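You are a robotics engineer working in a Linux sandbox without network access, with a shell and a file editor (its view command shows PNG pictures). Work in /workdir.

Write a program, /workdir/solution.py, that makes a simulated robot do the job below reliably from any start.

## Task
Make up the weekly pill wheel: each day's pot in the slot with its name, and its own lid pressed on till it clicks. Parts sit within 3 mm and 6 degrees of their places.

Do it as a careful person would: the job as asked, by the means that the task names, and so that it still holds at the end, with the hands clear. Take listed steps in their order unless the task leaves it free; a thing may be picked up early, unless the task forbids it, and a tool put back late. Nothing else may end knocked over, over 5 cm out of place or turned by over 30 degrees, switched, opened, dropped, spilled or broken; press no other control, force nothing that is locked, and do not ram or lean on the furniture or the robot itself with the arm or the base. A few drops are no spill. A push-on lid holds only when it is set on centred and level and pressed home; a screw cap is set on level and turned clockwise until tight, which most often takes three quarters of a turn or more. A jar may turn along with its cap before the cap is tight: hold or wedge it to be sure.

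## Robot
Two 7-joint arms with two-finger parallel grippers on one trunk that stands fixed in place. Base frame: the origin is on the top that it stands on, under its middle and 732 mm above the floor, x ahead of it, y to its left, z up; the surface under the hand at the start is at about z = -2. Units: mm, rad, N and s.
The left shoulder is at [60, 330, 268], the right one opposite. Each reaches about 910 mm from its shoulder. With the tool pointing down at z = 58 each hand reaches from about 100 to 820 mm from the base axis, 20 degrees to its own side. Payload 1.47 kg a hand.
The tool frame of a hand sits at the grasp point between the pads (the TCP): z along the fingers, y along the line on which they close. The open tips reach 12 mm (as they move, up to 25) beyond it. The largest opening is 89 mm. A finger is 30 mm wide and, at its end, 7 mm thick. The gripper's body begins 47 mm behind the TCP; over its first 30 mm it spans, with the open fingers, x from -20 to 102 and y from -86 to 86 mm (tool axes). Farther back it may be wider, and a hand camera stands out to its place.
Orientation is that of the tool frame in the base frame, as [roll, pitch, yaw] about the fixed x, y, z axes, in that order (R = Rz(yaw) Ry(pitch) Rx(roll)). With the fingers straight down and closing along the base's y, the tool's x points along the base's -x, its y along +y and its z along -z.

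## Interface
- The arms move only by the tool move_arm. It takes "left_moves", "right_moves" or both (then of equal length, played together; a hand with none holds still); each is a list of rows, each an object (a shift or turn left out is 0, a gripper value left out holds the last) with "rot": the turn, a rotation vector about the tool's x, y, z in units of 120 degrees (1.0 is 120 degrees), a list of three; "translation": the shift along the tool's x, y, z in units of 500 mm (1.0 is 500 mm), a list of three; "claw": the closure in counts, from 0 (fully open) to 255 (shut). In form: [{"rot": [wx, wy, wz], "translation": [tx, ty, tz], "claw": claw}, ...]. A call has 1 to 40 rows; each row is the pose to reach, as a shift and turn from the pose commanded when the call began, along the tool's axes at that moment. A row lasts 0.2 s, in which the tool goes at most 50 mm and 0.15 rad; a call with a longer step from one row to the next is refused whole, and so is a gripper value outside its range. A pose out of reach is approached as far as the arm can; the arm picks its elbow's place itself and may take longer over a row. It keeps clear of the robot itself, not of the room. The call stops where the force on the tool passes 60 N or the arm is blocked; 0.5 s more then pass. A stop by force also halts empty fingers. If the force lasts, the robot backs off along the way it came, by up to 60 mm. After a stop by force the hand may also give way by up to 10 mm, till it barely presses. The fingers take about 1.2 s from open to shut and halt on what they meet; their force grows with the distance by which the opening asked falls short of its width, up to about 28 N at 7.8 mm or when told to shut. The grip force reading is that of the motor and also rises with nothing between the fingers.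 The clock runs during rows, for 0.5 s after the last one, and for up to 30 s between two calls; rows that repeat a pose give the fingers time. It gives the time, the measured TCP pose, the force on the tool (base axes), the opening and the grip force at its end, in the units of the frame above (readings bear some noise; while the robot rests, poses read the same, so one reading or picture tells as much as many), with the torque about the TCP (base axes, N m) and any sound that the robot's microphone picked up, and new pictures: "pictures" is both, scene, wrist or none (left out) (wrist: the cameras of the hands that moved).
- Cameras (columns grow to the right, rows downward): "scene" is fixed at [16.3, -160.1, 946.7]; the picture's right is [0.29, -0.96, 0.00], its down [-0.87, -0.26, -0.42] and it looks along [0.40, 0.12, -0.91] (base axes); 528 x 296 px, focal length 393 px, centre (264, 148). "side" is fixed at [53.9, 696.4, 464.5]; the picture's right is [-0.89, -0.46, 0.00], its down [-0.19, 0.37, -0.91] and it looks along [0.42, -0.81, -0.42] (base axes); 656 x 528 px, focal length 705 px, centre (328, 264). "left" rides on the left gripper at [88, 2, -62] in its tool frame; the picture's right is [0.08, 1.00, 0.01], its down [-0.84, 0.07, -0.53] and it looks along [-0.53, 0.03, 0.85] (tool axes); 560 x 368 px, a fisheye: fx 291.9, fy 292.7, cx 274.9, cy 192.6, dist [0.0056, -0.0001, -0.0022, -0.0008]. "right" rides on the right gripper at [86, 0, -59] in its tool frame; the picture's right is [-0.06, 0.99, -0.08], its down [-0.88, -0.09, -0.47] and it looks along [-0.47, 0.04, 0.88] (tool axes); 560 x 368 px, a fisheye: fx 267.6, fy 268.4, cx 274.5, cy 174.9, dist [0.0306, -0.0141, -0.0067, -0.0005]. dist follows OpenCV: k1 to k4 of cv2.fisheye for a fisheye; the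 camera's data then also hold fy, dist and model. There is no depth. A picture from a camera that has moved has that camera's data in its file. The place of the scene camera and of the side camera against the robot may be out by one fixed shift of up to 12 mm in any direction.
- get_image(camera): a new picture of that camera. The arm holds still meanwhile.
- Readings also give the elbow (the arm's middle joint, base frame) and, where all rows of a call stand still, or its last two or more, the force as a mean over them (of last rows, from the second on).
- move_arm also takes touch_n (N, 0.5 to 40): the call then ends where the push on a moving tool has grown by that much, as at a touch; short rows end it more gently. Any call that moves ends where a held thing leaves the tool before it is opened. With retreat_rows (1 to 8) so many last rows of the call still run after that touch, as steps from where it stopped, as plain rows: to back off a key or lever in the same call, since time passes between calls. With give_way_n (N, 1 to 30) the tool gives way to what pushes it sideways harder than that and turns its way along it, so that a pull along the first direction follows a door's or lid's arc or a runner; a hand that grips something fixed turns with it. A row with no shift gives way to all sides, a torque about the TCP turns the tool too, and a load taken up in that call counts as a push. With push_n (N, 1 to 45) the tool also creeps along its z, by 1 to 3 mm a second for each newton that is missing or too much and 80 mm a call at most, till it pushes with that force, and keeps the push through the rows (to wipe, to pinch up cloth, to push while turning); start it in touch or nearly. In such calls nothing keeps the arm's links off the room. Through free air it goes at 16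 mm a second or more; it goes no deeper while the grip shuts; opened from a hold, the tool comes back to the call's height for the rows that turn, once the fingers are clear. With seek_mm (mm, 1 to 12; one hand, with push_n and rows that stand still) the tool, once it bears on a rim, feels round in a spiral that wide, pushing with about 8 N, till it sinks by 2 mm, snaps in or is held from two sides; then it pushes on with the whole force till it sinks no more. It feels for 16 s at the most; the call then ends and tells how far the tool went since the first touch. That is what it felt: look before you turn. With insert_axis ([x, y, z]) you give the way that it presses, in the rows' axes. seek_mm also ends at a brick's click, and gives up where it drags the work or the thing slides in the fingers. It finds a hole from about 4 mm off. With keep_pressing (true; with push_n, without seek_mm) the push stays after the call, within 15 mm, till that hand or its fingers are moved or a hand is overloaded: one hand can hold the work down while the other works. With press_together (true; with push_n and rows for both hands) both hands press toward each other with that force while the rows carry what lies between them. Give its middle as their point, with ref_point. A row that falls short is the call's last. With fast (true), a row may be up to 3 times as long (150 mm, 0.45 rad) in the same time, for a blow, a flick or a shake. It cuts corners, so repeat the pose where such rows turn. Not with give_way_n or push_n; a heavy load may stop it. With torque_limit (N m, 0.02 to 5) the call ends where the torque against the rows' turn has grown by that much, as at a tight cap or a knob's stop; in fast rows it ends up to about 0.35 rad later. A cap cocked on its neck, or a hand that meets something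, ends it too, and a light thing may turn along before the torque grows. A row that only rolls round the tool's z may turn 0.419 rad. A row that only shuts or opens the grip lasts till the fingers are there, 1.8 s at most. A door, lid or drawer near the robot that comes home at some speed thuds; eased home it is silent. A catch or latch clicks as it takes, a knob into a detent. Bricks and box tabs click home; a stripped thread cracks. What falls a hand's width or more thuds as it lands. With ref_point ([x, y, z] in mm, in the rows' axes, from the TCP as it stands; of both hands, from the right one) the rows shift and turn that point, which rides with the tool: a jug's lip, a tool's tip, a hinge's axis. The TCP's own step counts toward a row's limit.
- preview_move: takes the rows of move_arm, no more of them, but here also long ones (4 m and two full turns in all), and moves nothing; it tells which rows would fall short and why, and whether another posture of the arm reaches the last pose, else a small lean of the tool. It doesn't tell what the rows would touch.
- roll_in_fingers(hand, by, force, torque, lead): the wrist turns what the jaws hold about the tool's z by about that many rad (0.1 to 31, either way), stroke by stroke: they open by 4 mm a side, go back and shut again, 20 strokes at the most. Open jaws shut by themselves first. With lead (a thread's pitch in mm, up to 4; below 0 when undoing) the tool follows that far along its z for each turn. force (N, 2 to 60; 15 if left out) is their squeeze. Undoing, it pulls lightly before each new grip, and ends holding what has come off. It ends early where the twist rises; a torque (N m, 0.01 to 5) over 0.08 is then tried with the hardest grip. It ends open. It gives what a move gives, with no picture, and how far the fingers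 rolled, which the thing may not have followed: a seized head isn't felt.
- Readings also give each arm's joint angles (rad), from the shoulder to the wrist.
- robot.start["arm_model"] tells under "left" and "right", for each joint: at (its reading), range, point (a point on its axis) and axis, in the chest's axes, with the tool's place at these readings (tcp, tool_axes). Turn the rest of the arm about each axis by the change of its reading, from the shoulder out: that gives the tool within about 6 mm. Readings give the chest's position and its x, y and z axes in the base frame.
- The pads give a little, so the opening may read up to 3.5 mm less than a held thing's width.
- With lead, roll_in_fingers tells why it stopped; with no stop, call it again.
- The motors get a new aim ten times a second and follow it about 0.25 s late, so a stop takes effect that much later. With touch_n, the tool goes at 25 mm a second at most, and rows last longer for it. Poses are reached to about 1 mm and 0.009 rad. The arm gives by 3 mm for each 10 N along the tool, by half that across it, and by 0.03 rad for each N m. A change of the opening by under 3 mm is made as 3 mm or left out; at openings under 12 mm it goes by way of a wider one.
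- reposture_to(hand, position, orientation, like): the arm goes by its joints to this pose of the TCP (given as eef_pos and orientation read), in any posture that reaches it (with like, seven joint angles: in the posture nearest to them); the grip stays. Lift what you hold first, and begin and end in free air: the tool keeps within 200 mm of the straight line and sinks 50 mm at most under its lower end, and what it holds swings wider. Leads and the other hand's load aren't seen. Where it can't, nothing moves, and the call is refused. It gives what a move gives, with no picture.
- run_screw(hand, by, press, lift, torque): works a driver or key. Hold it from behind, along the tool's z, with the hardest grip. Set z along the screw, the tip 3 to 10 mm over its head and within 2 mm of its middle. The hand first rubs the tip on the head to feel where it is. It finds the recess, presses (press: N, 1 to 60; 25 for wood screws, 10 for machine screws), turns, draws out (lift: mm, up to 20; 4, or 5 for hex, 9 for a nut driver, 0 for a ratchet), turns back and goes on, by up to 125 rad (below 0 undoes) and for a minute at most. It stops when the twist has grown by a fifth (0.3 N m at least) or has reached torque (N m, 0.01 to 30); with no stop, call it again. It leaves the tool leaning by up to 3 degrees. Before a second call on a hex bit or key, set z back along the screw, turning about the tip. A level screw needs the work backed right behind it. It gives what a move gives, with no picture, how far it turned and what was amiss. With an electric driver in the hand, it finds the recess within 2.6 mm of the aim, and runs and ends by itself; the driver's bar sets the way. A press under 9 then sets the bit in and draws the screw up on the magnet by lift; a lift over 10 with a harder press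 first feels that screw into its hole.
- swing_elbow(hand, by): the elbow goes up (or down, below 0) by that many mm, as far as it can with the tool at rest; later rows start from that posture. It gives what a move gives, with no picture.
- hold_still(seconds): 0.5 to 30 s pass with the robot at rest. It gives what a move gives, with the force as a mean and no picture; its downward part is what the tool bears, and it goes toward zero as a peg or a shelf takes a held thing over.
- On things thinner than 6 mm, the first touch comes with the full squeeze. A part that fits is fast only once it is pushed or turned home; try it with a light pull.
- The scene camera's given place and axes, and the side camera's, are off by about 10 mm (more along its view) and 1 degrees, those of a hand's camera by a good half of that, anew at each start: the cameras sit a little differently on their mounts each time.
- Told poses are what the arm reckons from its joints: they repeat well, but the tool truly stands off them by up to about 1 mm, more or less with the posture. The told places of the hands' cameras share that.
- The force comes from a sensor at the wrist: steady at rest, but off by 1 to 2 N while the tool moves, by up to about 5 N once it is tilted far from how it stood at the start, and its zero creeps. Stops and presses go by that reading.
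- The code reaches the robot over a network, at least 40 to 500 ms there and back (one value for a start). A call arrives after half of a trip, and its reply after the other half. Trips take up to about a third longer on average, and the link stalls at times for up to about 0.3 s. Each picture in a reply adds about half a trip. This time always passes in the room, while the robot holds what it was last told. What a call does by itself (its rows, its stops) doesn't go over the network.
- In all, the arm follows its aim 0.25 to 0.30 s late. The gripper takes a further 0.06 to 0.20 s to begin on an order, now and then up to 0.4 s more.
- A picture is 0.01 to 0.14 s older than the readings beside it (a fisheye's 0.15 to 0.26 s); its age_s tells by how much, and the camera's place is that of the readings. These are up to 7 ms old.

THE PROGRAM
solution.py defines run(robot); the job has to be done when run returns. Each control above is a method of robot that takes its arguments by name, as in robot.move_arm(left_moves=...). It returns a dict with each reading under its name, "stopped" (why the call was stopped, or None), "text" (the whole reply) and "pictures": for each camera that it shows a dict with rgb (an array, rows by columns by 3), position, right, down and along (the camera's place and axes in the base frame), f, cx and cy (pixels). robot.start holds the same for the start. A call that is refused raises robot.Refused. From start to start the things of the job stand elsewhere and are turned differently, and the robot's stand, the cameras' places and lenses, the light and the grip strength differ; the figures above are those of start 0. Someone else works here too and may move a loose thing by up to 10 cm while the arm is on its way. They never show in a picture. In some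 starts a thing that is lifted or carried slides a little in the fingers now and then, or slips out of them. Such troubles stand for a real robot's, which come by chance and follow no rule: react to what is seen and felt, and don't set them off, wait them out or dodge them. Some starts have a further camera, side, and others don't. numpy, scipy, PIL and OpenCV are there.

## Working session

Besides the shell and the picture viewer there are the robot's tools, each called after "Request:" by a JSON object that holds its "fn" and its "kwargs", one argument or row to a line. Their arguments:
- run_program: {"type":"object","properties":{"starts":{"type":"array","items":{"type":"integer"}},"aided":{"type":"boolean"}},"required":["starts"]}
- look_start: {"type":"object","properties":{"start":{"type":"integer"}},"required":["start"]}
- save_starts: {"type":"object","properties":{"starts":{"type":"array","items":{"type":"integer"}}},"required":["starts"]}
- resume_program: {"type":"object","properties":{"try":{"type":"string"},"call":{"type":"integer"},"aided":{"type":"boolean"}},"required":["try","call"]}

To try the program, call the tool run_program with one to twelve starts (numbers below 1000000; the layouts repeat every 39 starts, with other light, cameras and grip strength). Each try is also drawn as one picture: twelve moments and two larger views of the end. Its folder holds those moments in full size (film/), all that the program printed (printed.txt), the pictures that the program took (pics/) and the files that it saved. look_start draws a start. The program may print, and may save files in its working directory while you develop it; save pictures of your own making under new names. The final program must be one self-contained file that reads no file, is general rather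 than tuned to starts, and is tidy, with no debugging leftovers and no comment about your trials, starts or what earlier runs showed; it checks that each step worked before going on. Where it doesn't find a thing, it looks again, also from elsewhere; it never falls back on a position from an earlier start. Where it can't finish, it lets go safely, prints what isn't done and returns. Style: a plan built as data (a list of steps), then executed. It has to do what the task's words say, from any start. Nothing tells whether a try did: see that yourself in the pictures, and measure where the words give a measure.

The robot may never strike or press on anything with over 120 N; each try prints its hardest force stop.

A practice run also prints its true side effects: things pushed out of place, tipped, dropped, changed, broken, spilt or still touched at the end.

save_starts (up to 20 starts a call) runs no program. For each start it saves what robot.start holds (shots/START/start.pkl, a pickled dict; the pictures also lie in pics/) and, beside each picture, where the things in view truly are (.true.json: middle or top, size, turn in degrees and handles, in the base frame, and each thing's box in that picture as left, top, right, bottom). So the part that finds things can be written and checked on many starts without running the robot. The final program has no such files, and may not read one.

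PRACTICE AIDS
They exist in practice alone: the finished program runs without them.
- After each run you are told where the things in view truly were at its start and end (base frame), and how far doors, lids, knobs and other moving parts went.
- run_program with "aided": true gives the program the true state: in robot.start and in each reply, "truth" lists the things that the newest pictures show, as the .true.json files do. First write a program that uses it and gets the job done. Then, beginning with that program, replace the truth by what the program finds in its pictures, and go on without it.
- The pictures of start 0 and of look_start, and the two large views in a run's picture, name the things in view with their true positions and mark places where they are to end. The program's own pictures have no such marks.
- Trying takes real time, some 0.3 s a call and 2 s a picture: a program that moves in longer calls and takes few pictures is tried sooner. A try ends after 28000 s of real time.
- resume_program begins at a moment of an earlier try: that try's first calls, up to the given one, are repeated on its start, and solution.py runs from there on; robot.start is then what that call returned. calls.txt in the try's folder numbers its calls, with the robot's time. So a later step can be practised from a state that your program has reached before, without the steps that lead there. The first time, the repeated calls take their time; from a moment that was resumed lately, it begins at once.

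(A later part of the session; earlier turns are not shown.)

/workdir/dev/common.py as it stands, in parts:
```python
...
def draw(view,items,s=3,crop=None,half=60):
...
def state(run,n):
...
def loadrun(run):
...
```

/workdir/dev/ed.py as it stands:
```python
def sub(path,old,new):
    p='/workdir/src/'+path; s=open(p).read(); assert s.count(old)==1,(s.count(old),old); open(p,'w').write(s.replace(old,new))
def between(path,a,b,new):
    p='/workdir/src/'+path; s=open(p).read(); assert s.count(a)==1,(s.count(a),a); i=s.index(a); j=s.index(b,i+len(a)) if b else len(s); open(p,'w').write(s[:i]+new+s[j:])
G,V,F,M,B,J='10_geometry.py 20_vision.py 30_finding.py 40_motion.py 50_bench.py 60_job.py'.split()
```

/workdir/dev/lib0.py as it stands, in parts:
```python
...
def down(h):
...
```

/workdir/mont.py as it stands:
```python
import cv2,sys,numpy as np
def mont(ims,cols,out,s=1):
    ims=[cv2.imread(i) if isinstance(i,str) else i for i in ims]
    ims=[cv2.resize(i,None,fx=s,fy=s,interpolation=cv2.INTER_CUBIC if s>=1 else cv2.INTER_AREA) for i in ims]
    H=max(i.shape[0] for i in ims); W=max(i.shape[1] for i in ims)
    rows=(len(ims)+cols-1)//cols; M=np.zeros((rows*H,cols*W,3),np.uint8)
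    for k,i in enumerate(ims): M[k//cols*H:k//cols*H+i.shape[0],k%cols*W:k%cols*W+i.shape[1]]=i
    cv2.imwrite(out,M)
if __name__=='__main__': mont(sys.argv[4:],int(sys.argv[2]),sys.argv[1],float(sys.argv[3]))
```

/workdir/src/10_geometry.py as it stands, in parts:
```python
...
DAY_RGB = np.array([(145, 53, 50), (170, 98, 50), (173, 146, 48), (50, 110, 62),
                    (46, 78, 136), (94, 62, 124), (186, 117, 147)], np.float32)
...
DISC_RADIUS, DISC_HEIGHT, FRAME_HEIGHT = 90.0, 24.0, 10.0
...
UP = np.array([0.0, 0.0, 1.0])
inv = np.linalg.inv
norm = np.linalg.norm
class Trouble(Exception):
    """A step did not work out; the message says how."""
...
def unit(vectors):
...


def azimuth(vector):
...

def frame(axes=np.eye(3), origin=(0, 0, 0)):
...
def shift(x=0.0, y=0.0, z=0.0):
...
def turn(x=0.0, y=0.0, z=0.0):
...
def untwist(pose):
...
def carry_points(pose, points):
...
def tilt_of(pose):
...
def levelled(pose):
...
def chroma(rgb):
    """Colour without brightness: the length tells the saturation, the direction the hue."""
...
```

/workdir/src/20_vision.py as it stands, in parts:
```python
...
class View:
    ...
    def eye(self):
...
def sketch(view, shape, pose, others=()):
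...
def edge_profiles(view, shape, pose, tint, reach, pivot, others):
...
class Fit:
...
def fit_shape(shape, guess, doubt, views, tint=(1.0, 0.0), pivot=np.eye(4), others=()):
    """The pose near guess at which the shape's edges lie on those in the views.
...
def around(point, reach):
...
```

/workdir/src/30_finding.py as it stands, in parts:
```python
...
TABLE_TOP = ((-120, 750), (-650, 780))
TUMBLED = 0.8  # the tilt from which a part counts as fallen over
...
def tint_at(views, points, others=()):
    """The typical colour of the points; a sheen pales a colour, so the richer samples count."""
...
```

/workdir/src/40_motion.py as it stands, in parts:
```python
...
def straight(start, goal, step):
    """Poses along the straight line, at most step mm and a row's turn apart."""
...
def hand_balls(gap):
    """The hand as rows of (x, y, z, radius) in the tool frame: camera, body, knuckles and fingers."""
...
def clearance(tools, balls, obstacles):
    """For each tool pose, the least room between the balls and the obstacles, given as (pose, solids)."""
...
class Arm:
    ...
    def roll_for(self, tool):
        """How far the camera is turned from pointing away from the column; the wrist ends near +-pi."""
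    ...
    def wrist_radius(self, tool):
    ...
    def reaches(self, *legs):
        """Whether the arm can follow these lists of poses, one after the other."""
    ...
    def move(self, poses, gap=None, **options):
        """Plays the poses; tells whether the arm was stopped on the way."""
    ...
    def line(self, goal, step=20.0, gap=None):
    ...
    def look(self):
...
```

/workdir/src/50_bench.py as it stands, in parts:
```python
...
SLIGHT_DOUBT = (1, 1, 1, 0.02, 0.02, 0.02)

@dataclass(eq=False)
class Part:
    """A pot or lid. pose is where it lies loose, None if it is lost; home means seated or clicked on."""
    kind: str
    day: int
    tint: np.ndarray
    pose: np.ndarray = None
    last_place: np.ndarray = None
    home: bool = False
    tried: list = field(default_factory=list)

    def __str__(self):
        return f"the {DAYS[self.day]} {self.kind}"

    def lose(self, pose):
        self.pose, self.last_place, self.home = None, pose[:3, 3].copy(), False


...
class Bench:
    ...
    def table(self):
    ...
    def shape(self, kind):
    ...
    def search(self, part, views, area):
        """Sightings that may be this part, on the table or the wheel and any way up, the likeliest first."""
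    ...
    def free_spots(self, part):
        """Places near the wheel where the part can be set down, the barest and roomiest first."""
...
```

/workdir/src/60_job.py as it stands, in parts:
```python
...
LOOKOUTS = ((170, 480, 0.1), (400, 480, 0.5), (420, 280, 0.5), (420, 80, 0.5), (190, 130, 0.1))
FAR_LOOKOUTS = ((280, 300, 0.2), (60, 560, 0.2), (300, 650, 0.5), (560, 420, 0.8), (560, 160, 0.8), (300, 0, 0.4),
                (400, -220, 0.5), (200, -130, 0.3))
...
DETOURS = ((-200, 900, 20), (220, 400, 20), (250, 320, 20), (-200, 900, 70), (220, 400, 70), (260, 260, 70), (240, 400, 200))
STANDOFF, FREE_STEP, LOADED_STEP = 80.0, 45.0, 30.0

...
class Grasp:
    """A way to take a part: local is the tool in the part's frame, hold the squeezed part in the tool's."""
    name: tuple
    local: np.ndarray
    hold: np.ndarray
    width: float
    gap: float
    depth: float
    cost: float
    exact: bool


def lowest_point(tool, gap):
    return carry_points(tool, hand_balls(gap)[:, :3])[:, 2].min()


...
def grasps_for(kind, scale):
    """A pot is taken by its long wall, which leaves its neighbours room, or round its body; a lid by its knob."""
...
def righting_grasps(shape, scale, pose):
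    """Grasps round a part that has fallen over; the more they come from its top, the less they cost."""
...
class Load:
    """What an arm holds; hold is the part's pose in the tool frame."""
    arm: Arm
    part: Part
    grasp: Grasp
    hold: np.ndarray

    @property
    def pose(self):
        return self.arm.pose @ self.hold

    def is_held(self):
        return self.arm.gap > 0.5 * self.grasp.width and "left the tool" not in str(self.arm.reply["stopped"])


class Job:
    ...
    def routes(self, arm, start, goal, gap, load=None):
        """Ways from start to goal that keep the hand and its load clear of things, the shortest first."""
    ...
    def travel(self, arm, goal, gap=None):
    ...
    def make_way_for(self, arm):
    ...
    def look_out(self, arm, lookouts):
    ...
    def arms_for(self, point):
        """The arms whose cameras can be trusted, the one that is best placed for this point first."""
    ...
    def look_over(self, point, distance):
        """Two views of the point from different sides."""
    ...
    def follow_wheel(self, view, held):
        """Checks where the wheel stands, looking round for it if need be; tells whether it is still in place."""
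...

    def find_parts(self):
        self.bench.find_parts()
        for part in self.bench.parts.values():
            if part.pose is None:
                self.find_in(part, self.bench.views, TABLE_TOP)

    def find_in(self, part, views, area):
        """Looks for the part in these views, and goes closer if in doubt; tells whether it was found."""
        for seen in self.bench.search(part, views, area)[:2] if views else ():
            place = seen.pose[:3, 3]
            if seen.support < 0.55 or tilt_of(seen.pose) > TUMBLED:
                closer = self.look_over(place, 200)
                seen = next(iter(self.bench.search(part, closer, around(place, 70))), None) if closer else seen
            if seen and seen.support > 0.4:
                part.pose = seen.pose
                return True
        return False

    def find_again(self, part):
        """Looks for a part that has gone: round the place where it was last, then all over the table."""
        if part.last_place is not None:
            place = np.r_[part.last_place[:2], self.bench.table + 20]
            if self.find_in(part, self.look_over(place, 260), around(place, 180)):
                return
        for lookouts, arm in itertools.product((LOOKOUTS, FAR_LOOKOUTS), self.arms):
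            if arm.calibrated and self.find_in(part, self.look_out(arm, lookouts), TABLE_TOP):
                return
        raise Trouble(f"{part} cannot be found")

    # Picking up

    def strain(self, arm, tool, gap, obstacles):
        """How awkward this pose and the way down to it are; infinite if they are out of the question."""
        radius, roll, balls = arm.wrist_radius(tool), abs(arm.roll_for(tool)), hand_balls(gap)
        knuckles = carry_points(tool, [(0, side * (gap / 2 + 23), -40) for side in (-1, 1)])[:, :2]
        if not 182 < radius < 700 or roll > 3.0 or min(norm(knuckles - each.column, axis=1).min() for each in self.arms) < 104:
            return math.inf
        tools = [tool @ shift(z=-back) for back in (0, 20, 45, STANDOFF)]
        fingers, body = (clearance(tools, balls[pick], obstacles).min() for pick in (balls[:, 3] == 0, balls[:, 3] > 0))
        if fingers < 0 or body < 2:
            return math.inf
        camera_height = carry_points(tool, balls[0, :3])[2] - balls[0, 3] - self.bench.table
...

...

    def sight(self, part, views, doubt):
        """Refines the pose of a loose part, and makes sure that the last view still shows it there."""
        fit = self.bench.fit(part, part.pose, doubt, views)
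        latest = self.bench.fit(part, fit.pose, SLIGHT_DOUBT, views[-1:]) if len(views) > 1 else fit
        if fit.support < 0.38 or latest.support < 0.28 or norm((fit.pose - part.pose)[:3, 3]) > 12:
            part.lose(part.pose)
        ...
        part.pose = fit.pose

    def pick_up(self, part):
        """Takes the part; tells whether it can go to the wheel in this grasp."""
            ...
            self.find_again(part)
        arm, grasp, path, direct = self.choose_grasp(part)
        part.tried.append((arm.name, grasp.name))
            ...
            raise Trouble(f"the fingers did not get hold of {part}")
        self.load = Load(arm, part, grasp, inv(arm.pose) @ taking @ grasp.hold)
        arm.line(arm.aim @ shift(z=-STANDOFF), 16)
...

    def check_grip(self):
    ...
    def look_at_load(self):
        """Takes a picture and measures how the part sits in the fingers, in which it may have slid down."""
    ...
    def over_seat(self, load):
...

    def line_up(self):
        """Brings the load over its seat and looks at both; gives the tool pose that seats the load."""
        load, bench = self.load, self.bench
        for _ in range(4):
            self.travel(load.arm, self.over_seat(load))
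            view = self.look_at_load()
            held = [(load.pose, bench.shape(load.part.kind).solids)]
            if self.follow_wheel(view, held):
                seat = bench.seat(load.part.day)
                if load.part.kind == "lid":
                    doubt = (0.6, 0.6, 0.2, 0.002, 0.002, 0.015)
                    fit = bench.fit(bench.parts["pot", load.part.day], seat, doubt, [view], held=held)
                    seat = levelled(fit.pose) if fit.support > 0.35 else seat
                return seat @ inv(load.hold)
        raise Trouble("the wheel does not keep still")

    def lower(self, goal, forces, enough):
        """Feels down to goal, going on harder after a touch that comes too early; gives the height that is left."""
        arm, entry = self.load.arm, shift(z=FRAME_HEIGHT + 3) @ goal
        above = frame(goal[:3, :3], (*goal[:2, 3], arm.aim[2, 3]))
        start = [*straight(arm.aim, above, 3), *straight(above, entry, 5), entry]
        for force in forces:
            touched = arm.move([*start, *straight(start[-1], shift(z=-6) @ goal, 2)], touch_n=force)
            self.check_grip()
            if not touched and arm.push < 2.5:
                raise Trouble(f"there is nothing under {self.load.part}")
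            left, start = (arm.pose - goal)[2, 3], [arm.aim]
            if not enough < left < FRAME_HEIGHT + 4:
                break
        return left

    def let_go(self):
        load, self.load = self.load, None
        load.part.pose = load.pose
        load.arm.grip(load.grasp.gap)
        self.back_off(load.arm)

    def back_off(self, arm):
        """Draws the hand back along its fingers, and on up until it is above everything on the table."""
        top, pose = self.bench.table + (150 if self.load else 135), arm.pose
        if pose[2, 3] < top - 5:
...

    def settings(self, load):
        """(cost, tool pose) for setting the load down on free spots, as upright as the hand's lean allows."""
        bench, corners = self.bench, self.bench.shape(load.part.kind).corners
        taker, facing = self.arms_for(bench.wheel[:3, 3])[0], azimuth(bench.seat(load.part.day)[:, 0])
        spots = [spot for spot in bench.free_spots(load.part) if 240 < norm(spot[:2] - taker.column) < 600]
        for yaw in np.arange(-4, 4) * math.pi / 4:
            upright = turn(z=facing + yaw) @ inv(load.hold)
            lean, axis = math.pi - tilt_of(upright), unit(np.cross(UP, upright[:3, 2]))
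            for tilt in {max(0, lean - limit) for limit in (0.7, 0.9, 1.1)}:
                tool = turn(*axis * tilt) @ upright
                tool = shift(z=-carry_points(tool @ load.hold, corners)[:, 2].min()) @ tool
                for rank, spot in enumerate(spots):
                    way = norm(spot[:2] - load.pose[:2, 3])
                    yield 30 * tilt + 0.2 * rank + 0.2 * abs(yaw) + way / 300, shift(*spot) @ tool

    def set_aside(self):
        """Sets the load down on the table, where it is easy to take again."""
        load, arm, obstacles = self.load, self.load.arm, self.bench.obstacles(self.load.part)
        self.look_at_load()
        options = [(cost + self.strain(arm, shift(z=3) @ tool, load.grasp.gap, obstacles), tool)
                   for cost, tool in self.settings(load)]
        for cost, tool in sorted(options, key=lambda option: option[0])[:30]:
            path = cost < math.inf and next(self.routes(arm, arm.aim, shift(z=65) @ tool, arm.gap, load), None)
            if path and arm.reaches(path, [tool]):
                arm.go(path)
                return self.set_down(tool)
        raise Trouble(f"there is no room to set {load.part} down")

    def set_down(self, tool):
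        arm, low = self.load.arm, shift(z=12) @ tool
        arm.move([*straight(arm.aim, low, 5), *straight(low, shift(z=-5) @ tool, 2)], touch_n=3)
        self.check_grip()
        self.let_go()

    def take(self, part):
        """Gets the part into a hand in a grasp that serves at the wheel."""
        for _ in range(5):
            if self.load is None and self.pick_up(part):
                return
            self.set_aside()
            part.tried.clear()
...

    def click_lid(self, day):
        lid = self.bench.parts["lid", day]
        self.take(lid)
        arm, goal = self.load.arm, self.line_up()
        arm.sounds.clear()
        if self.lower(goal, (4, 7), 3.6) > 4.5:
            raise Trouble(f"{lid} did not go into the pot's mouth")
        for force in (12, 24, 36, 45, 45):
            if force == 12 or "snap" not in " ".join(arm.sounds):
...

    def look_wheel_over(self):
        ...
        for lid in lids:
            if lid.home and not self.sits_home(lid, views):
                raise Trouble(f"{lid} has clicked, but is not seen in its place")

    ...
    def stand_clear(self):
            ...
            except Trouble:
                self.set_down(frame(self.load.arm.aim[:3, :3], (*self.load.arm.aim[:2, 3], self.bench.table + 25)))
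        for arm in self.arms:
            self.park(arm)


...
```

View /workdir/v/a.png

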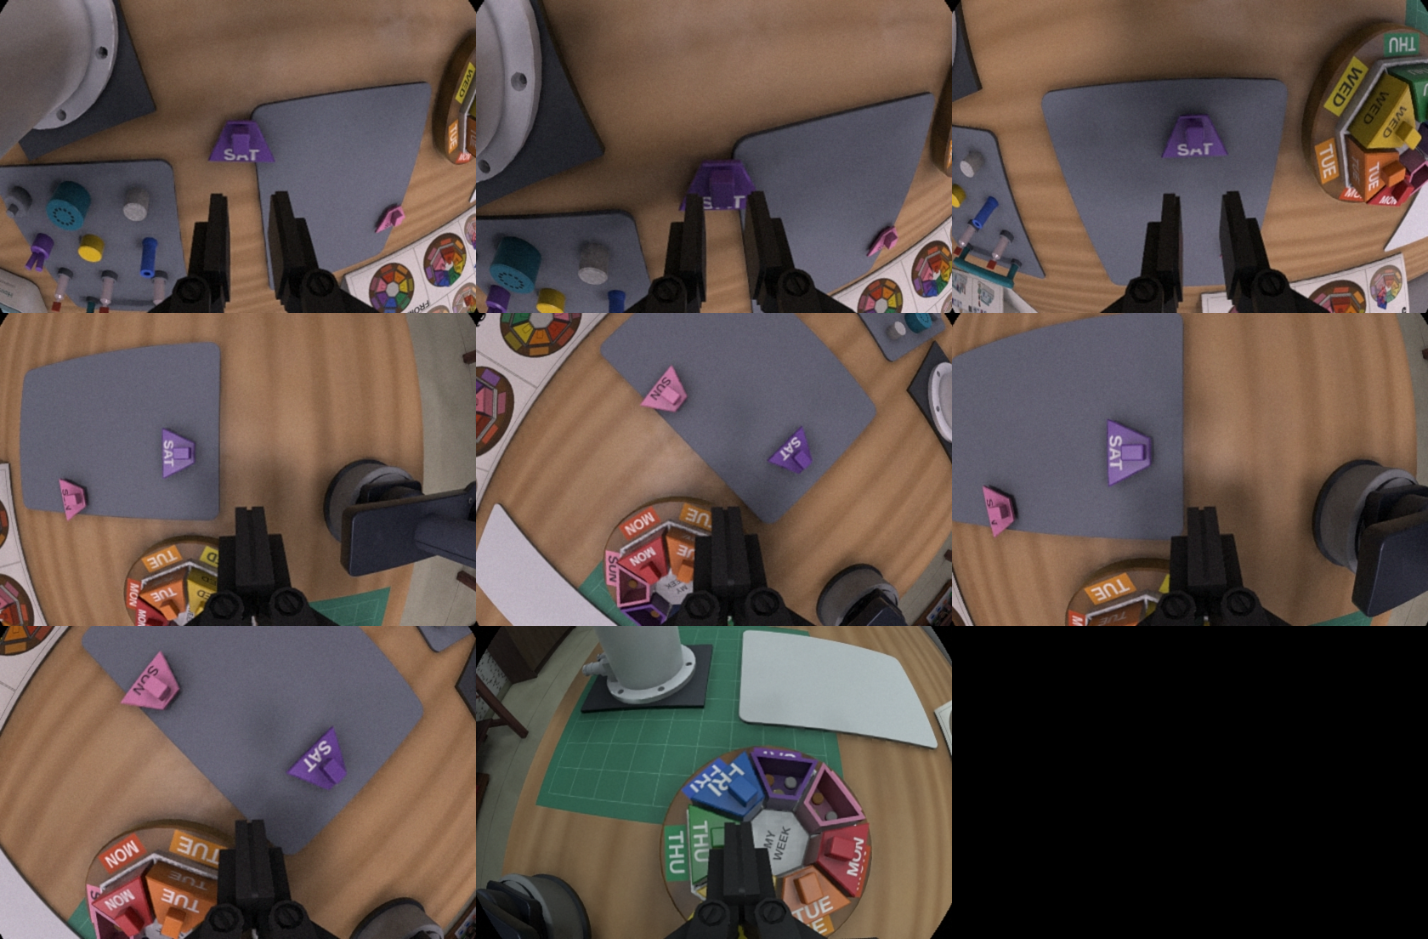

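```bash
cd /workdir && cat src/30_finding.py | sed -n 55,152p; cat > dev/t17.py <<'E'
from common import *
L=loadrun('012_start110'); b,s=state('012_start110',330)
P=b.parts['lid',5]; print(P.tint,chroma(DAY_RGB[5]),{k:v[1] for k,v in s['arms'].items()})
for ns in ((322,),(326,329),(332,335),(360,)):
    V=[L[n]['view'] for n in ns]; seen=b.search(P,V,around((212,-75,0),70))[0]
    t=tint_at(V,carry_points(seen.pose,b.shape('lid').skin)); m=tint_at(V,carry_points(seen.pose@shift(0,0,-8),b.shape('lid').skin*1.6))
    print(ns,seen.support,t,m,[round(fit_shape(b.shape('lid'),seen.pose,SLIGHT_DOUBT,V,x).support,2) for x in (P.tint,t,1.3*P.tint)])
E
cd dev && OMP_NUM_THREADS=1 python3 t17.py
```

```text
@lru_cache(maxsize=None)
def tumbled_stances(kind):
    """The turns that lay a part on each of the other faces that it can rest on."""
    shape = shape_of(kind, 1.0)
    faces, stances = np.unique(ConvexHull(shape.corners).equations.round(4), axis=0), []
    middles = shape.solids[0].corners.mean(0) + (-2 * UP, 2 * UP)
    for *normal, offset in faces:
        feet = middles - np.outer(middles @ normal + offset, normal)
        stance = turn(y=math.acos(-normal[2])) @ turn(z=-azimuth(normal))
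        if (feet @ faces[:, :3].T + faces[:, 3]).max() < 0.02 and tilt_of(stance) > 1.3:
            stances.append(stance)
    return stances


def best_views(views, point, count):
    """The views that show the most of a thing at this point."""
    def worth(view):
        near = point + 18 * np.array([*itertools.product((-1, 0, 1), (-1, 0, 1), (0,))])
        seen = (view.shows(view.project(near)) & view.unblocked(near)).mean()
        return seen ** 2 * min(view.pixels_per_mm(point), 1.3) * unit(view.eye - point)[2]

    ranked = sorted(((worth(view), i) for i, view in enumerate(views)), reverse=True)
    return [views[i] for value, i in ranked[:count] if value > 0.4 * ranked[0][0]]


def rough_poses(shape, stances, views, place, level, tint, others):
    """For each way of standing and each turn, the best shift about this place: (merit, pose), best first."""
    shifts = np.array([*itertools.product(range(-14, 15, 2), range(-14, 15, 2), (0, 6))], float)
    normals = np.array([(math.cos(a), math.sin(a)) for a in np.arange(16) * math.pi / 8], np.float32)
    tables = []
    for view in views:
        zoom = max(1.0, view.pixels_per_mm(place))
        corner = view.project(place) - 60 * zoom
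        look = appearance(view.colours(corner + zoom * np.dstack(np.meshgrid(range(121), range(121)))))
        look = cv2.GaussianBlur(np.dstack([look, unlikeness(look, tint)]).astype(np.float32), (0, 0), 0.9)
        change = np.moveaxis(3.5 * np.stack(np.gradient(look, axis=(1, 0)), -1) @ normals.T, -1, 0)
        size = norm(change[..., :3], axis=-1)
        aligned = (size / (size.max(0) + 1e-6)) ** 6
        kinds = np.stack([0.7 * size, np.maximum(-1.3 * change[..., 3], 0.25 * size), np.maximum(-change[..., 0], 0)])
        tables.append((view, corner, zoom, aligned * kinds ** 2 / (kinds ** 2 + 0.16 ** 2)))
    found = []
    for stance, yaw in itertools.product(stances, np.arange(30) * math.pi / 15):
        corners = carry_points(stance, shape.corners)
        middle = (corners.min(0) + corners.max(0)) / 2
        pose = shift(*place[:2], level) @ turn(z=yaw) @ shift(*-middle[:2], -corners[:, 2].min()) @ stance
        merit, weight = np.zeros(len(shifts)), 10.0
        for view, corner, zoom, evidence in tables:
            drawn = sketch(view, shape, pose, others)
            if drawn is not None:
                spots = (drawn.pixels[..., None] + drawn.flow @ shifts.T - corner[:, None]) / zoom
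                columns, rows = np.clip(spots + 0.5, 0, 120).astype(int).swapaxes(0, 1)
                kind = np.where(drawn.crease, 0, np.where(drawn.outline, 1, 2))
                way = np.round(np.arctan2(drawn.across[:, 1], drawn.across[:, 0]) * 8 / math.pi + 8 * drawn.outline)
                trust = np.where(drawn.crease, 0.5, 1.0)
                merit += trust @ evidence[kind[:, None], way.astype(int)[:, None] % 16, rows, columns]
                weight += trust.sum()
        found.append((merit.max() / weight, shift(*shifts[merit.argmax()]) @ pose))
    return sorted(found, key=lambda entry: -entry[0])


@dataclass
class Sighting:
    kind: str
    pose: np.ndarray
    support: float
    tint: np.ndarray


def tint_at(views, points, others=()):
    """The typical colour of the points; a sheen pales a colour, so the richer samples count."""
    samples = [np.zeros((1, 2))]
    for view in views:
        pixels = view.project(points)
        samples.append(chroma(view.colours(pixels))[view.shows(pixels) & view.unblocked(points, others)])
    samples = np.vstack(samples)
    richness = norm(samples, axis=1)
    return np.median(samples[richness >= np.percentile(richness, 40)], axis=0)


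def sight_part(views, place, level, scale, stances, tint=None, others=()):
    """The pot or lid that best explains what is seen at this place, if any."""
    views, fits = best_views(views, place, 4), []
    if tint is None:
        tint = tint_at(views, place + np.array([*itertools.product(range(-12, 13, 3), range(-12, 13, 3), (0,))]))
    for kind, ways in stances.items():
        rough = rough_poses(shape_of(kind, scale, 4.0), ways, views[:2], place, level, tint, others)
        for merit, pose in rough[:3 + len(ways)]:
            if merit > 0.22:
                fit = fit_shape(shape_of(kind, scale), pose, (3, 3, 3, 0.15, 0.15, 0.12), views, tint, others=others)
                fits.append((fit.support * fit.count / (fit.count + 15), kind, fit.pose))
    if not fits:
        return None
    support, kind, pose = max(fits, key=lambda entry: entry[0])
    return Sighting(kind, pose, support, tint_at(views, carry_points(pose, shape_of(kind, scale).skin), others))


[-0.02585678 -0.38698959] [ 0.00775156 -0.4162084 ] {'right': array([1.0442505, 0.9882327, 0.9704328], dtype=float32), 'left': array([0.98576164, 1.0421895 , 0.974623  ], dtype=float32)}
(322,) 0.34654372557126195 [-0.03167895 -0.35015722] [-0.06352371 -0.05653969] [0.4, 0.38, 0.4]
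(326, 329) 0.3626199275766318 [-0.0228537  -0.39754435] [-0.06082517 -0.05393803] [0.38, 0.38, 0.38]
(332, 335) 0.3525185125572503 [-0.02268796 -0.40336195] [-0.06139931 -0.05337   ] [0.37, 0.37, 0.38]
(360,) 0.43720103666214793 [-0.02003572 -0.4289262 ] [-0.06326205 -0.05388778] [0.49, 0.52, 0.52]
```

```bash
cd /workdir && cat > dev/t17.py <<'E'
from common import *
L=loadrun('012_start110'); b,s=state('012_start110',330)
P=b.parts['lid',5]; ims=[]; sh=b.shape('lid')
np.set_printoptions(precision=2,suppress=True,linewidth=200)
for ns in ((322,),(332,335)):
    V=[L[n]['view'] for n in ns]; seen=b.search(P,V,around((212,-75,0),70))[0]
    for v in V:
        ims.append(draw(v,[(sh,seen.pose)],5,seen.pose[:3,3],48))
        p=edge_profiles(v,sh,seen.pose,P.tint,5,np.eye(4),()); d=sketch(v,sh,seen.pose)
        print(d.outline.sum(),d.crease.sum(),p.contrast[d.outline].mean(0),p.contrast[d.crease].mean(0))
cv2.imwrite('/workdir/v/a.png',np.hstack(ims))
E
cd dev && OMP_NUM_THREADS=1 python3 t17.py
```

```text
71 39 [0.04 0.04 0.04 0.04 0.06 0.1  0.16 0.25 0.36 0.48 0.61 0.7  0.73 0.7  0.62 0.49 0.33 0.2  0.1  0.05 0.02] [0.05 0.08 0.13 0.17 0.21 0.25 0.26 0.28 0.35 0.46 0.49 0.5  0.46 0.42 0.35 0.3  0.25 0.19 0.14 0.12 0.12]
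71 38 [0.03 0.02 0.03 0.05 0.07 0.1  0.14 0.2  0.36 0.5  0.59 0.63 0.65 0.6  0.48 0.35 0.25 0.18 0.11 0.06 0.02] [0.03 0.04 0.08 0.15 0.23 0.31 0.35 0.39 0.44 0.48 0.46 0.41 0.34 0.26 0.2  0.17 0.14 0.12 0.11 0.11 0.1 ]
73 62 [0.04 0.04 0.04 0.04 0.05 0.11 0.28 0.49 0.66 0.76 0.81 0.81 0.76 0.67 0.52 0.35 0.2  0.08 0.03 0.01 0.01] [0.22 0.23 0.25 0.26 0.28 0.31 0.35 0.4  0.44 0.47 0.47 0.45 0.41 0.34 0.25 0.2  0.19 0.2  0.21 0.23 0.24]
```

View /workdir/v/a.png

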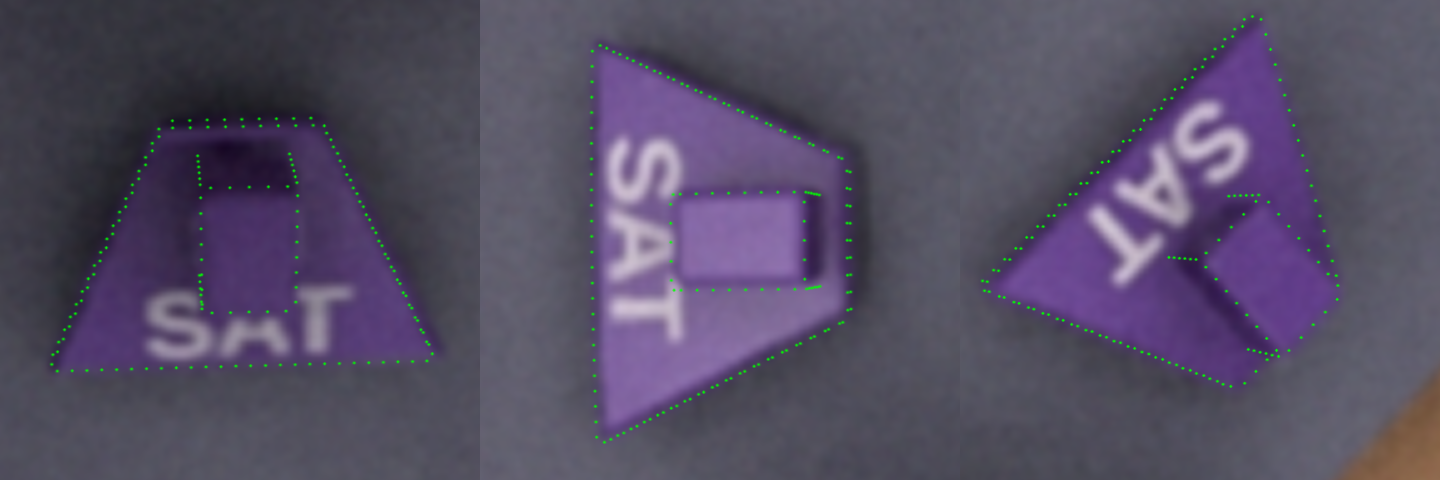

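```bash
cd /workdir && for f in runs/012*/trace.txt; do grep -B2 "is not where it was seen" $f | grep " fit " | cut -c1-130 | sed "s|^|${f:9:8} |"; done; echo; grep -h " search " runs/012*/trace.txt | cut -c1-130
```

```text
start103 474 776  fit the Monday pot [-2.35 0.85 0.29 1.21 -0.53 1.79] 0.04 178 err [ 9.7 -7.6  3.4]
start110 81 131  fit the Monday pot [0.00 0.03 0.06 0.02 -0.02 0.01] 0.45 328 err [22.6 67.1 -0.1]
start110 81 131  fit the Monday pot [-0.25 -0.04 0.02 -0.00 0.01 -0.01] 0.00 150 err [22.4 66.9 -0.1]
start110 322 541  fit the Saturday lid [-2.06 0.51 -0.48 0.72 -0.79 0.05] 0.38 118 err [0.1 0.1 1.2]
start78/ 219 397  fit the Friday pot [0.04 0.13 0.27 0.01 0.00 -0.01] 0.45 336 err [62.2 11.6  1.7]
start78/ 219 397  fit the Friday pot [0.03 -0.09 0.05 0.03 -0.01 -0.03] 0.00 141 err [62.2 11.5  1.8]
start91/ 187 339  fit the Saturday pot [2.07 -0.50 -0.09 -2.55 -3.13 -0.23] 0.00 178 err [ 3.7 17.5 30.7]
start93/ 139 234  fit the Thursday pot [0.01 -0.05 0.10 -0.03 -0.08 -0.04] 0.44 335 err [46.3 78.3  0.8]
start93/ 139 234  fit the Thursday pot [0.91 -0.02 0.01 0.01 -0.00 -0.06] 0.00 156 err [47.1 78.7  0.8]
start96/ 137 225  fit the Monday pot [-0.79 -0.56 -0.07 2.60 0.47 -0.20] 0.25 178 err [-16.5 -16.6   2.3]
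start98/ 105 182  fit the Monday pot [-0.20 0.03 -0.08 -0.07 -0.05 0.01] 0.31 352 err [-51.7 -56.7  -9.1]
start98/ 105 182  fit the Monday pot [-0.05 0.10 0.12 0.01 0.03 -0.00] 0.02 176 err [-51.5 -56.7  -9.1]

445 723  search the Monday pot 2 [('334 370 8 91', 0.65)]
451 730  search the Monday pot 2 [('359 387 9 90', 0.66)]
801 1296  search the Tuesday pot 2 [('370 407 23 1', 0.67)]
88 140  search the Monday pot 2 [('357 308 33 2', 0.68)]
329 548  search the Saturday lid 2 [('211 -75 7 1', 0.37)]
335 554  search the Saturday lid 2 [('212 -75 8 1', 0.36)]
352 568  search the Saturday lid 5 [('213 -76 9 1', 0.54)]
360 585  search the Saturday lid 2 [('211 -76 7 2', 0.34)]
375 598  search the Saturday lid 5 [('211 -75 9 5', 0.53), ('223 175 31 7', 0.43)]
381 611  search the Saturday lid 2 [('210 -76 7 2', 0.34)]
392 626  search the Saturday lid 2 [('217 177 22 15', 0.52)]
401 643  search the Saturday lid 2 []
416 661  search the Saturday lid 5 [('213 -76 9 1', 0.56)]
134 241  search the Tuesday pot 2 [('218 88 32 0', 0.76)]
184 332  search the Wednesday pot 2 [('183 16 31 1', 0.71)]
226 405  search the Friday pot 2 [('90 229 31 1', 0.72)]
193 346  search the Saturday pot 2 [('134 -82 34 0', 0.77)]
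146 241  search the Thursday pot 2 [('242 263 30 0', 0.69)]
197 327  search the Friday pot 2 [('214 94 24 0', 0.73)]
75 124  search the Sunday lid 22 [('280 -304 2 15', 0.47)]
81 162  search the Sunday lid 2 [('279 -305 2 17', 0.5)]
95 161  search the Monday pot 2 [('380 343 37 0', 0.68)]
111 179  search the Monday pot 2 [('392 393 21 91', 0.63)]
117 185  search the Monday pot 2 [('392 394 22 90', 0.61)]
144 232  search the Monday pot 2 [('385 355 36 0', 0.71)]
94 167  search the Monday pot 2 [('415 338 21 87', 0.6)]
100 174  search the Monday pot 2 [('415 338 21 87', 0.6)]
112 194  search the Monday pot 2 [('476 383 16 90', 0.61)]
118 200  search the Monday pot 2 [('476 383 16 90', 0.6)]
```

```bash
cd /workdir && cp -r src /workdir/dev/src_012 && python3 - <<'E'
import glob,re
S=[]
for f in glob.glob('/workdir/runs/012*/trace.txt'):
    L=open(f).read().split('\n')
    lid=False
    for a,b in zip(L,L[1:]):
        if '=====' in a: lid='click' in a
        if lid and ' wheel ' in a and 'pot [' in b: S.append(float(re.search(r'\] (\d\.\d\d) ',b).group(1)))
print(sorted(S)[:15],len(S))
S=[]
for f in glob.glob('/workdir/runs/012*/trace.txt'):
    for a in open(f):
        if '=====' in a: lid='click' in a
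        m=re.match(r'\d+ \d+  left (\S+)',a)
        if m: S.append((lid,float(m.group(1))))
print(sorted(x for l,x in S if l)); print(sorted(x for l,x in S if not l))
E
```

```text
[0.44, 0.45, 0.46, 0.46, 0.46, 0.47, 0.47, 0.47, 0.47, 0.47, 0.47, 0.48, 0.48, 0.48, 0.48] 84
[-1.0, -0.3, 0.5, 0.6, 0.6, 0.7, 0.8, 0.8, 0.8, 0.9, 1.0, 1.0, 1.1, 1.1, 1.1, 1.2, 1.2, 1.2, 1.2, 1.2, 1.3, 1.3, 1.3, 1.3, 1.4, 1.4, 1.4, 1.5, 1.5, 1.5, 1.5, 1.6, 1.6, 1.6, 1.7, 1.7, 1.7, 1.7, 1.7, 1.8, 1.8, 1.8, 1.8, 1.8, 1.8, 1.9, 1.9, 1.9, 1.9, 1.9, 2.0, 2.0, 2.0, 2.0, 2.0, 2.0, 2.0, 2.0, 2.1, 2.1, 2.1, 2.1, 2.1, 2.1, 2.2, 2.2, 2.2, 2.4, 2.4, 2.6, 2.6, 2.6, 2.8, 2.9, 3.0, 3.0, 3.0, 3.1, 3.5, 4.3, 5.2, 6.1, 7.1, 7.5]
[-0.8, -0.6, -0.5, -0.4, -0.4, -0.3, -0.3, -0.3, -0.3, -0.3, -0.3, -0.3, -0.2, -0.2, -0.2, -0.2, -0.1, -0.1, -0.1, 0.0, -0.0, -0.0, 0.0, 0.1, 0.1, 0.1, 0.1, 0.1, 0.1, 0.1, 0.1, 0.2, 0.2, 0.2, 0.2, 0.2, 0.2, 0.2, 0.2, 0.2, 0.2, 0.2, 0.2, 0.2, 0.3, 0.3, 0.3, 0.3, 0.3, 0.3, 0.3, 0.3, 0.3, 0.3, 0.3, 0.4, 0.4, 0.4, 0.4, 0.4, 0.4, 0.4, 0.4, 0.4, 0.5, 0.5, 0.5, 0.5, 0.6, 0.6, 0.6, 0.7, 0.7, 0.8, 1.0, 1.2, 1.6, 1.7, 1.8, 2.3, 6.9, 7.2]
```

```bash
cd /workdir/dev && cat > e1.py <<'E'
from ed import *
sub(J,'''STANDOFF, FREE_STEP''','''NUDGES = ((0, 0), (1.1, 0), (-1.1, 0), (0, 1.1), (0, -1.1))
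STANDOFF, FREE_STEP''')
sub(J,'''@dataclass
class Grasp:''','''@dataclass(eq=False)
class Grasp:''')
sub(J,'''    """What an arm holds; hold is the part's pose in the tool frame."""''','''    """What an arm holds; hold is the part's pose in the tool frame, origin the tool pose that took it."""''')
sub(J,'''    hold: np.ndarray

    @property''','''    hold: np.ndarray
    origin: np.ndarray

    @property''')
between(J,'    def find_parts(self):','    # Picking up','''    def find_parts(self):
        self.bench.find_parts()
        for part in self.bench.parts.values():
            if part.pose is None:
                sightings = self.sightings(part, self.bench.views, TABLE_TOP)
                part.pose = next((seen.pose for seen in sightings if seen.support > 0.4), None)

    def sightings(self, part, views, area):
        """What may be the part in these views, after a closer look where there is doubt."""
        for seen in self.bench.search(part, views, area)[:2] if views else ():
            place = seen.pose[:3, 3]
            closer = self.look_over(place, 200) if seen.support < 0.55 or tilt_of(seen.pose) > TUMBLED else ()
            for again in self.bench.search(part, closer, around(place, 70))[:1] if closer else [seen]:
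                if norm(again.pose[:3, 3] - place) < 5:
                    again.support = max(again.support, (again.support + seen.support) / 2)
                yield again

    def searches(self, part):
        """(views, area) round the place where the part was last, then all over the table."""
        if part.last_place is not None:
            place = np.r_[part.last_place[:2], self.bench.table + 20]
            yield self.look_over(place, 260), around(place, 180)
        for lookouts, arm in itertools.product((LOOKOUTS, FAR_LOOKOUTS), self.arms):
            if arm.calibrated:
                yield self.look_out(arm, lookouts), TABLE_TOP

    def find_again(self, part):
        found = []
        for seen in (seen for search in self.searches(part) for seen in self.sightings(part, *search)):
            found.append(seen)
            if seen.support > 0.4:
                break
        if not found:
            raise Trouble(f"{part} cannot be found")
        part.pose = max(found, key=lambda seen: seen.support).pose

''')
between(J,'    def strain(self','    def sight(self','''    def strain(self, arm, tool, gap, obstacles=()):
        """How awkward this pose and the way down to it are; infinite if they are out of the question."""
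        radius, roll, balls = arm.wrist_radius(tool), abs(arm.roll_for(tool)), hand_balls(gap)
        knuckles = carry_points(tool, [(0, side * (gap / 2 + 23), -40) for side in (-1, 1)])[:, :2]
        if not 170 < radius < 700 or roll > 3.0 or any(norm(knuckles - a.column, axis=1).min() < 104 for a in self.arms):
            return math.inf
        tools = [tool @ shift(z=-back) for back in (0, 20, 45, STANDOFF)]
        fingers, body = (clearance(tools, balls[pick], obstacles).min() for pick in (balls[:, 3] == 0, balls[:, 3] > 0))
        if fingers < 0 or body < 2:
            return math.inf
        camera_height = carry_points(tool, balls[0, :3])[2] - balls[0, 3] - self.bench.table
        across_trunk = 260 - tool[0, 3] - arm.side * tool[1, 3]
        excesses = ((0.4, 4 - fingers), (0.15, 20 - body), (0.05, 75 - camera_height), (3, roll - 2.3),
                    (0.02, radius - 580), (0.05, 215 - radius), (0.2, 185 - radius), (0.02, across_trunk))
        return sum(weight * max(0, excess) for weight, excess in excesses)

    def serving(self, part):
        """How awkward it is at the wheel, for each (arm, grasp) in which the part can be put in its place."""
        bench, seat = self.bench, self.bench.seat(part.day)
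        obstacles = bench.obstacles(part, bench.parts["pot", part.day])
        return {(arm, grasp): (self.strain(arm, seat @ inv(grasp.hold), grasp.gap, obstacles)
                               + 2 * part.balked.count((arm.name, grasp.name)))
                for arm in self.arms_for(seat[:3, 3]) for grasp in grasps_for(part.kind, bench.scale) if grasp.exact}

    def choose_grasp(self, part, regrasp_cost):
        """The easiest (arm, grasp, path to it, whether it also serves at the wheel) that is in reach."""
        bench, options, shape = self.bench, [], self.bench.shape(part.kind)
        pose = shift(z=max(0, bench.table - carry_points(part.pose, shape.corners)[:, 2].min())) @ part.pose
        tumbled = tilt_of(pose) > TUMBLED
        grasps = righting_grasps(shape, bench.scale, pose) if tumbled else grasps_for(part.kind, bench.scale)
        near, serving = bench.obstacles(part), self.serving(part)
        for arm, grasp in itertools.product(self.arms_for(pose[:3, 3]), grasps):
            taking, leaving = pose @ grasp.local, bench.seat(part.day) @ inv(grasp.hold)
            cost = grasp.cost + self.strain(arm, taking, grasp.gap, near)
            cost += 0.4 * arm.parked + 1.5 * part.tried.count((arm.name, grasp.name)) ** 2
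            swing = abs(arm.roll_for(taking) - arm.roll_for(leaving))
            options += [(cost + regrasp_cost, arm, grasp, False),
                        (cost + serving.get((arm, grasp), math.inf) + 0.15 * swing, arm, grasp, True)]
        for arm, grasp, direct in cheapest(options, 60):
            self.make_way_for(arm)
            taking, above = pose @ grasp.local, pose @ grasp.local @ shift(z=-STANDOFF)
            legs = [next(self.routes(arm, arm.aim, above, grasp.gap), None), [taking @ shift(z=4)], [above]]
            if direct:
                load = Load(arm, part, grasp, grasp.hold, taking)
                legs += [next(self.routes(arm, above, self.over_seat(load), grasp.width, load), None),
                         [bench.seat(part.day) @ inv(grasp.hold)]]
            if None not in legs and arm.reaches(*legs):
                return arm, grasp, legs[0], direct
            if direct:
                part.balked.append((arm.name, grasp.name))
        part.lose(pose)
        self.stand_clear()
        raise Trouble(f"{part} is out of reach")

''')
sub(J,'fit.support < 0.38 or latest.support < 0.28','fit.support < 0.3 or latest.support < 0.2')
sub(J,'def pick_up(self, part):','def pick_up(self, part, regrasp_cost):')
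sub(J,'self.choose_grasp(part)','self.choose_grasp(part, regrasp_cost)')
sub(J,'inv(arm.pose) @ taking @ grasp.hold)','inv(arm.pose) @ taking @ grasp.hold, taking)')
sub(J,'''def lowest_point(tool, gap):''','''def cheapest(options, count):
    """The first few of the possible options, each of which begins with its cost, without those costs."""
    return [rest for cost, *rest in sorted(options, key=lambda option: option[0])[:count] if cost < math.inf]


def lowest_point(tool, gap):''')
between(J,'    def line_up(self):','    def let_go(self):','''    def line_up(self):
        """Brings the load over its seat and looks at both; gives the tool pose that seats the load."""
        load, bench = self.load, self.bench
        for _ in range(4):
            self.travel(load.arm, self.over_seat(load))
            view = self.look_at_load()
            held = [(load.pose, bench.shape(load.part.kind).solids)]
            if self.follow_wheel(view, held):
                seat, pot = bench.seat(load.part.day), bench.parts["pot", load.part.day]
                if load.part is not pot:
                    fit = bench.fit(pot, seat, (0.6, 0.6, 0.2, 0.002, 0.002, 0.015), [view], held=held)
                    if fit.support < 0.15:
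                        self.confirm_seated(pot)
                        self.travel(load.arm, self.over_seat(load))
                    seat = levelled(fit.pose) if fit.support > 0.35 else seat
                return seat @ inv(load.hold)
        raise Trouble("the wheel does not keep still")

    def lower(self, goal, forces, enough):
        """Feels down to goal, going on harder after a touch that comes too early; gives the height that is left."""
        arm, entry = self.load.arm, shift(z=FRAME_HEIGHT + 3) @ goal
        above = frame(goal[:3, :3], (*goal[:2, 3], max(arm.aim[2, 3], entry[2, 3])))
        start = [*straight(arm.aim, above, 3), *straight(above, entry, 5), entry]
        for force in forces:
            touched = arm.move([*start, *straight(start[-1], shift(z=-6) @ goal, 2)], touch_n=force)
            self.check_grip()
            if not touched and arm.push < 2.5:
                raise Trouble(f"{self.load.part} did not meet its seat")
            left, start = (arm.pose - goal)[2, 3], [arm.aim]
            if not enough < left < (FRAME_HEIGHT + 4 if force == forces[0] else ON_RIM):
                break
        return left

    def insert(self, forces, enough):
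        """Lowers the load into its seat; where it catches on the rim, tries a little to each side."""
        load = self.load
        load.part.balked.append((load.arm.name, load.grasp.name))
        goal = self.line_up()
        for nudge in NUDGES:
            left = self.lower(goal @ shift(*nudge), forces, enough)
            if left < ON_RIM:
                return
            if left > FRAME_HEIGHT + 2:
                load.arm.line(shift(z=5) @ load.arm.pose)
        raise Trouble(f"{load.part} did not go down into its place")

''')
sub(J,'STANDOFF, FREE_STEP, LOADED_STEP = 80.0, 45.0, 30.0','STANDOFF, FREE_STEP, LOADED_STEP, ON_RIM = 80.0, 45.0, 30.0, 4.5')
between(J,'    def settings(self, load):','    def click_lid(self','''    def settings(self, load):
        """(cost, tool pose) for setting the load down on free spots, as upright as the hand's lean allows."""
        bench, corners, gap = self.bench, self.bench.shape(load.part.kind).corners, load.grasp.gap
        spots, serving, obstacles = bench.free_spots(load.part), self.serving(load.part), bench.obstacles(load.part)
        for yaw in np.arange(-4, 4) * math.pi / 4:
            standing = turn(z=azimuth(bench.seat(load.part.day)[:, 0]) + yaw) @ shift(z=-corners[:, 2].min())
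            upright = standing @ inv(load.hold)
            lean, axis = math.pi - tilt_of(upright), unit(np.cross(UP, upright[:3, 2]))
            for rank, spot in enumerate(spots):
                onward = min(25, *(cost + self.strain(arm, shift(*spot) @ standing @ grasp.local, grasp.gap)
                                   for (arm, grasp), cost in serving.items()))
                cost = onward + 0.15 * rank + 0.2 * abs(yaw) + norm(spot[:2] - load.pose[:2, 3]) / 300
                for tilt in {max(0, lean - limit) for limit in (0.7, 0.9, 1.05, 1.2)}:
                    tool = turn(*axis * tilt) @ upright
                    foot, fingertip = carry_points(tool @ load.hold, corners)[:, 2].min(), lowest_point(tool, gap)
                    tool = shift(*spot) @ shift(z=-min(foot, fingertip)) @ tool
                    strain = self.strain(load.arm, shift(z=3) @ tool, gap, obstacles)
                    yield cost + strain + 30 * tilt + 0.5 * max(0, foot - fingertip), tool

    def set_aside(self):
        """Sets the load down where it is easy to take again or, failing that, where it was taken."""
        load, arm, failed = self.load, self.load.arm, []
        self.look_at_load()
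        for tool, in [*cheapest(self.settings(load), 60), [load.origin]]:
            if sum(norm(tool[:2, 3] - place) < 40 for place in failed) < 3:
                path = next(self.routes(arm, arm.aim, shift(z=65) @ tool, arm.gap, load), None)
                if path and arm.reaches(path, [shift(z=-5) @ tool]) and self.set_down(path, tool):
                    return
                failed.append(tool[:2, 3])
        raise Trouble(f"there is no room to set {load.part} down")

    def set_down(self, path, tool):
        """Goes along the path and feels down to the tool pose; lets go only if the load has come down."""
        arm, part, low = self.load.arm, self.load.part, shift(z=12) @ tool
        stopped = arm.move(path)
        self.check_grip()
        if not stopped and norm((arm.pose - tool)[:2, 3]) < 8:
            touched = arm.move([*straight(arm.aim, low, 5), *straight(low, shift(z=-5) @ tool, 2)], touch_n=3)
            self.check_grip()
            if (arm.pose - tool)[2, 3] < (22 if touched else 3):
                self.let_go()
                if tilt_of(part.pose) > 0.15:
                    part.lose(part.pose)
                return True
        self.back_off(arm)
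        return False

    def take(self, part):
        """Gets the part into a hand in a grasp that serves at the wheel."""
        for regrasp_cost in (6, 12, 24, 48):
            if self.load is None and self.pick_up(part, regrasp_cost):
                return
            self.load.part.tried.clear()
            self.set_aside()
        raise Trouble(f"{part} cannot be taken in a way that serves at the wheel")

    def sits_home(self, part, views, doubt):
        seat = self.bench.seat(part.day)
        fit = self.bench.fit(part, seat, doubt, views) if views else Fit(seat)
        off = untwist(inv(seat) @ fit.pose)
        return fit.support > 0.25 and norm(off[:3]) < 2.8 and norm(off[3:]) < 0.09

    def confirm_seated(self, pot, views=()):
        seat, doubt = self.bench.seat(pot.day), (1.5, 1.5, 2, 0.04, 0.04, 0.04)
        pot.home = self.sits_home(pot, views, doubt) or self.sits_home(pot, self.look_over(seat[:3, 3], 220), doubt)
        if not pot.home:
            pot.lose(seat)
            raise Trouble(f"{pot} does not sit in its slot")

    def seat_pot(self, day):
        pot = self.bench.parts["pot", day]
        self.take(pot)
        arm = self.load.arm
        self.insert((4, 7, 10, 12), 1.8)
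        self.let_go()
        view = arm.look()
        self.follow_wheel(view, [(pot.pose, self.bench.shape("pot").solids)])
        self.confirm_seated(pot, [view])

''')
sub(J,'''        self.take(lid)
        arm, goal = self.load.arm, self.line_up()
        arm.sounds.clear()
        if self.lower(goal, (4, 7), 3.6) > 4.5:
            raise Trouble(f"{lid} did not go into the pot's mouth")
''','''        if not self.bench.parts["pot", day].home:
            self.seat_pot(day)
        self.take(lid)
        arm = self.load.arm
        arm.sounds.clear()
        self.insert((4, 7), 3.6)
''')
sub(J,'not self.sits_home(lid, views):','not self.sits_home(lid, views, (0.8, 0.8, 0.4, 0.01, 0.01, 0.02)):')
sub(J,'''                self.set_down(frame(self.load.arm.aim[:3, :3], (*self.load.arm.aim[:2, 3], self.bench.table + 25)))
''','''                self.set_down([], frame(self.load.arm.aim[:3, :3], (*self.load.arm.aim[:2, 3], self.bench.table + 25)))
''')
sub(B,'''    tried: list = field(default_factory=list)
''','''    tried: list = field(default_factory=list)  # grasps already tried where it lies now
    balked: list = field(default_factory=list)  # grasps that have not got it into its place
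''')
E
python3 e1.py; sed -n '/# Carrying out the plan/,$p' ../src/60_job.py
```

```text
    # Carrying out the plan

    def recover(self):
        """After trouble: notes what has slipped out of the fingers, and raises the hands."""
        load = self.load
        if load and not load.is_held():
            pose = load.pose
            self.let_go()
            load.part.lose(pose)
        if self.bench.wheel is not None:
            for arm in self.arms:
                self.back_off(arm)

    def attempt(self, step):
        for _ in range(step.tries):
            try:
                self.recover()
                step.action(self, *step.details)
                return True
            except Trouble as trouble:
                print(f"Trying to {step.title}: {trouble}")
        return False

    def stand_clear(self):
        if self.load:
            try:
                self.set_aside()
            except Trouble:
                self.set_down([], frame(self.load.arm.aim[:3, :3], (*self.load.arm.aim[:2, 3], self.bench.table + 25)))
        for arm in self.arms:
            self.park(arm)


@dataclass
class Step:
    title: str
    action: callable
    details: tuple = ()
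    needs: str = None
    tries: int = 9


PLAN = [
    Step("find the wheel", Job.find_wheel, tries=3),
    Step("find the pots and lids", Job.find_parts, needs="find the wheel", tries=2),
    *(Step(f"seat the {name} pot", Job.seat_pot, (day,), "find the wheel") for day, name in enumerate(DAYS)),
    *(Step(f"click the {name} lid on", Job.click_lid, (day,), f"seat the {name} pot") for day, name in enumerate(DAYS)),
    Step("check the finished wheel", Job.look_wheel_over, needs="find the wheel", tries=2),
    Step("take the hands clear", Job.stand_clear),
]


def run(robot):
    job, undone = Job(robot), []
    for step in PLAN:
        if step.needs in undone or not job.attempt(step):
            undone.append(step.title)
    print("Not done: " + "; ".join(undone) if undone else "The pill wheel is made up.")
```

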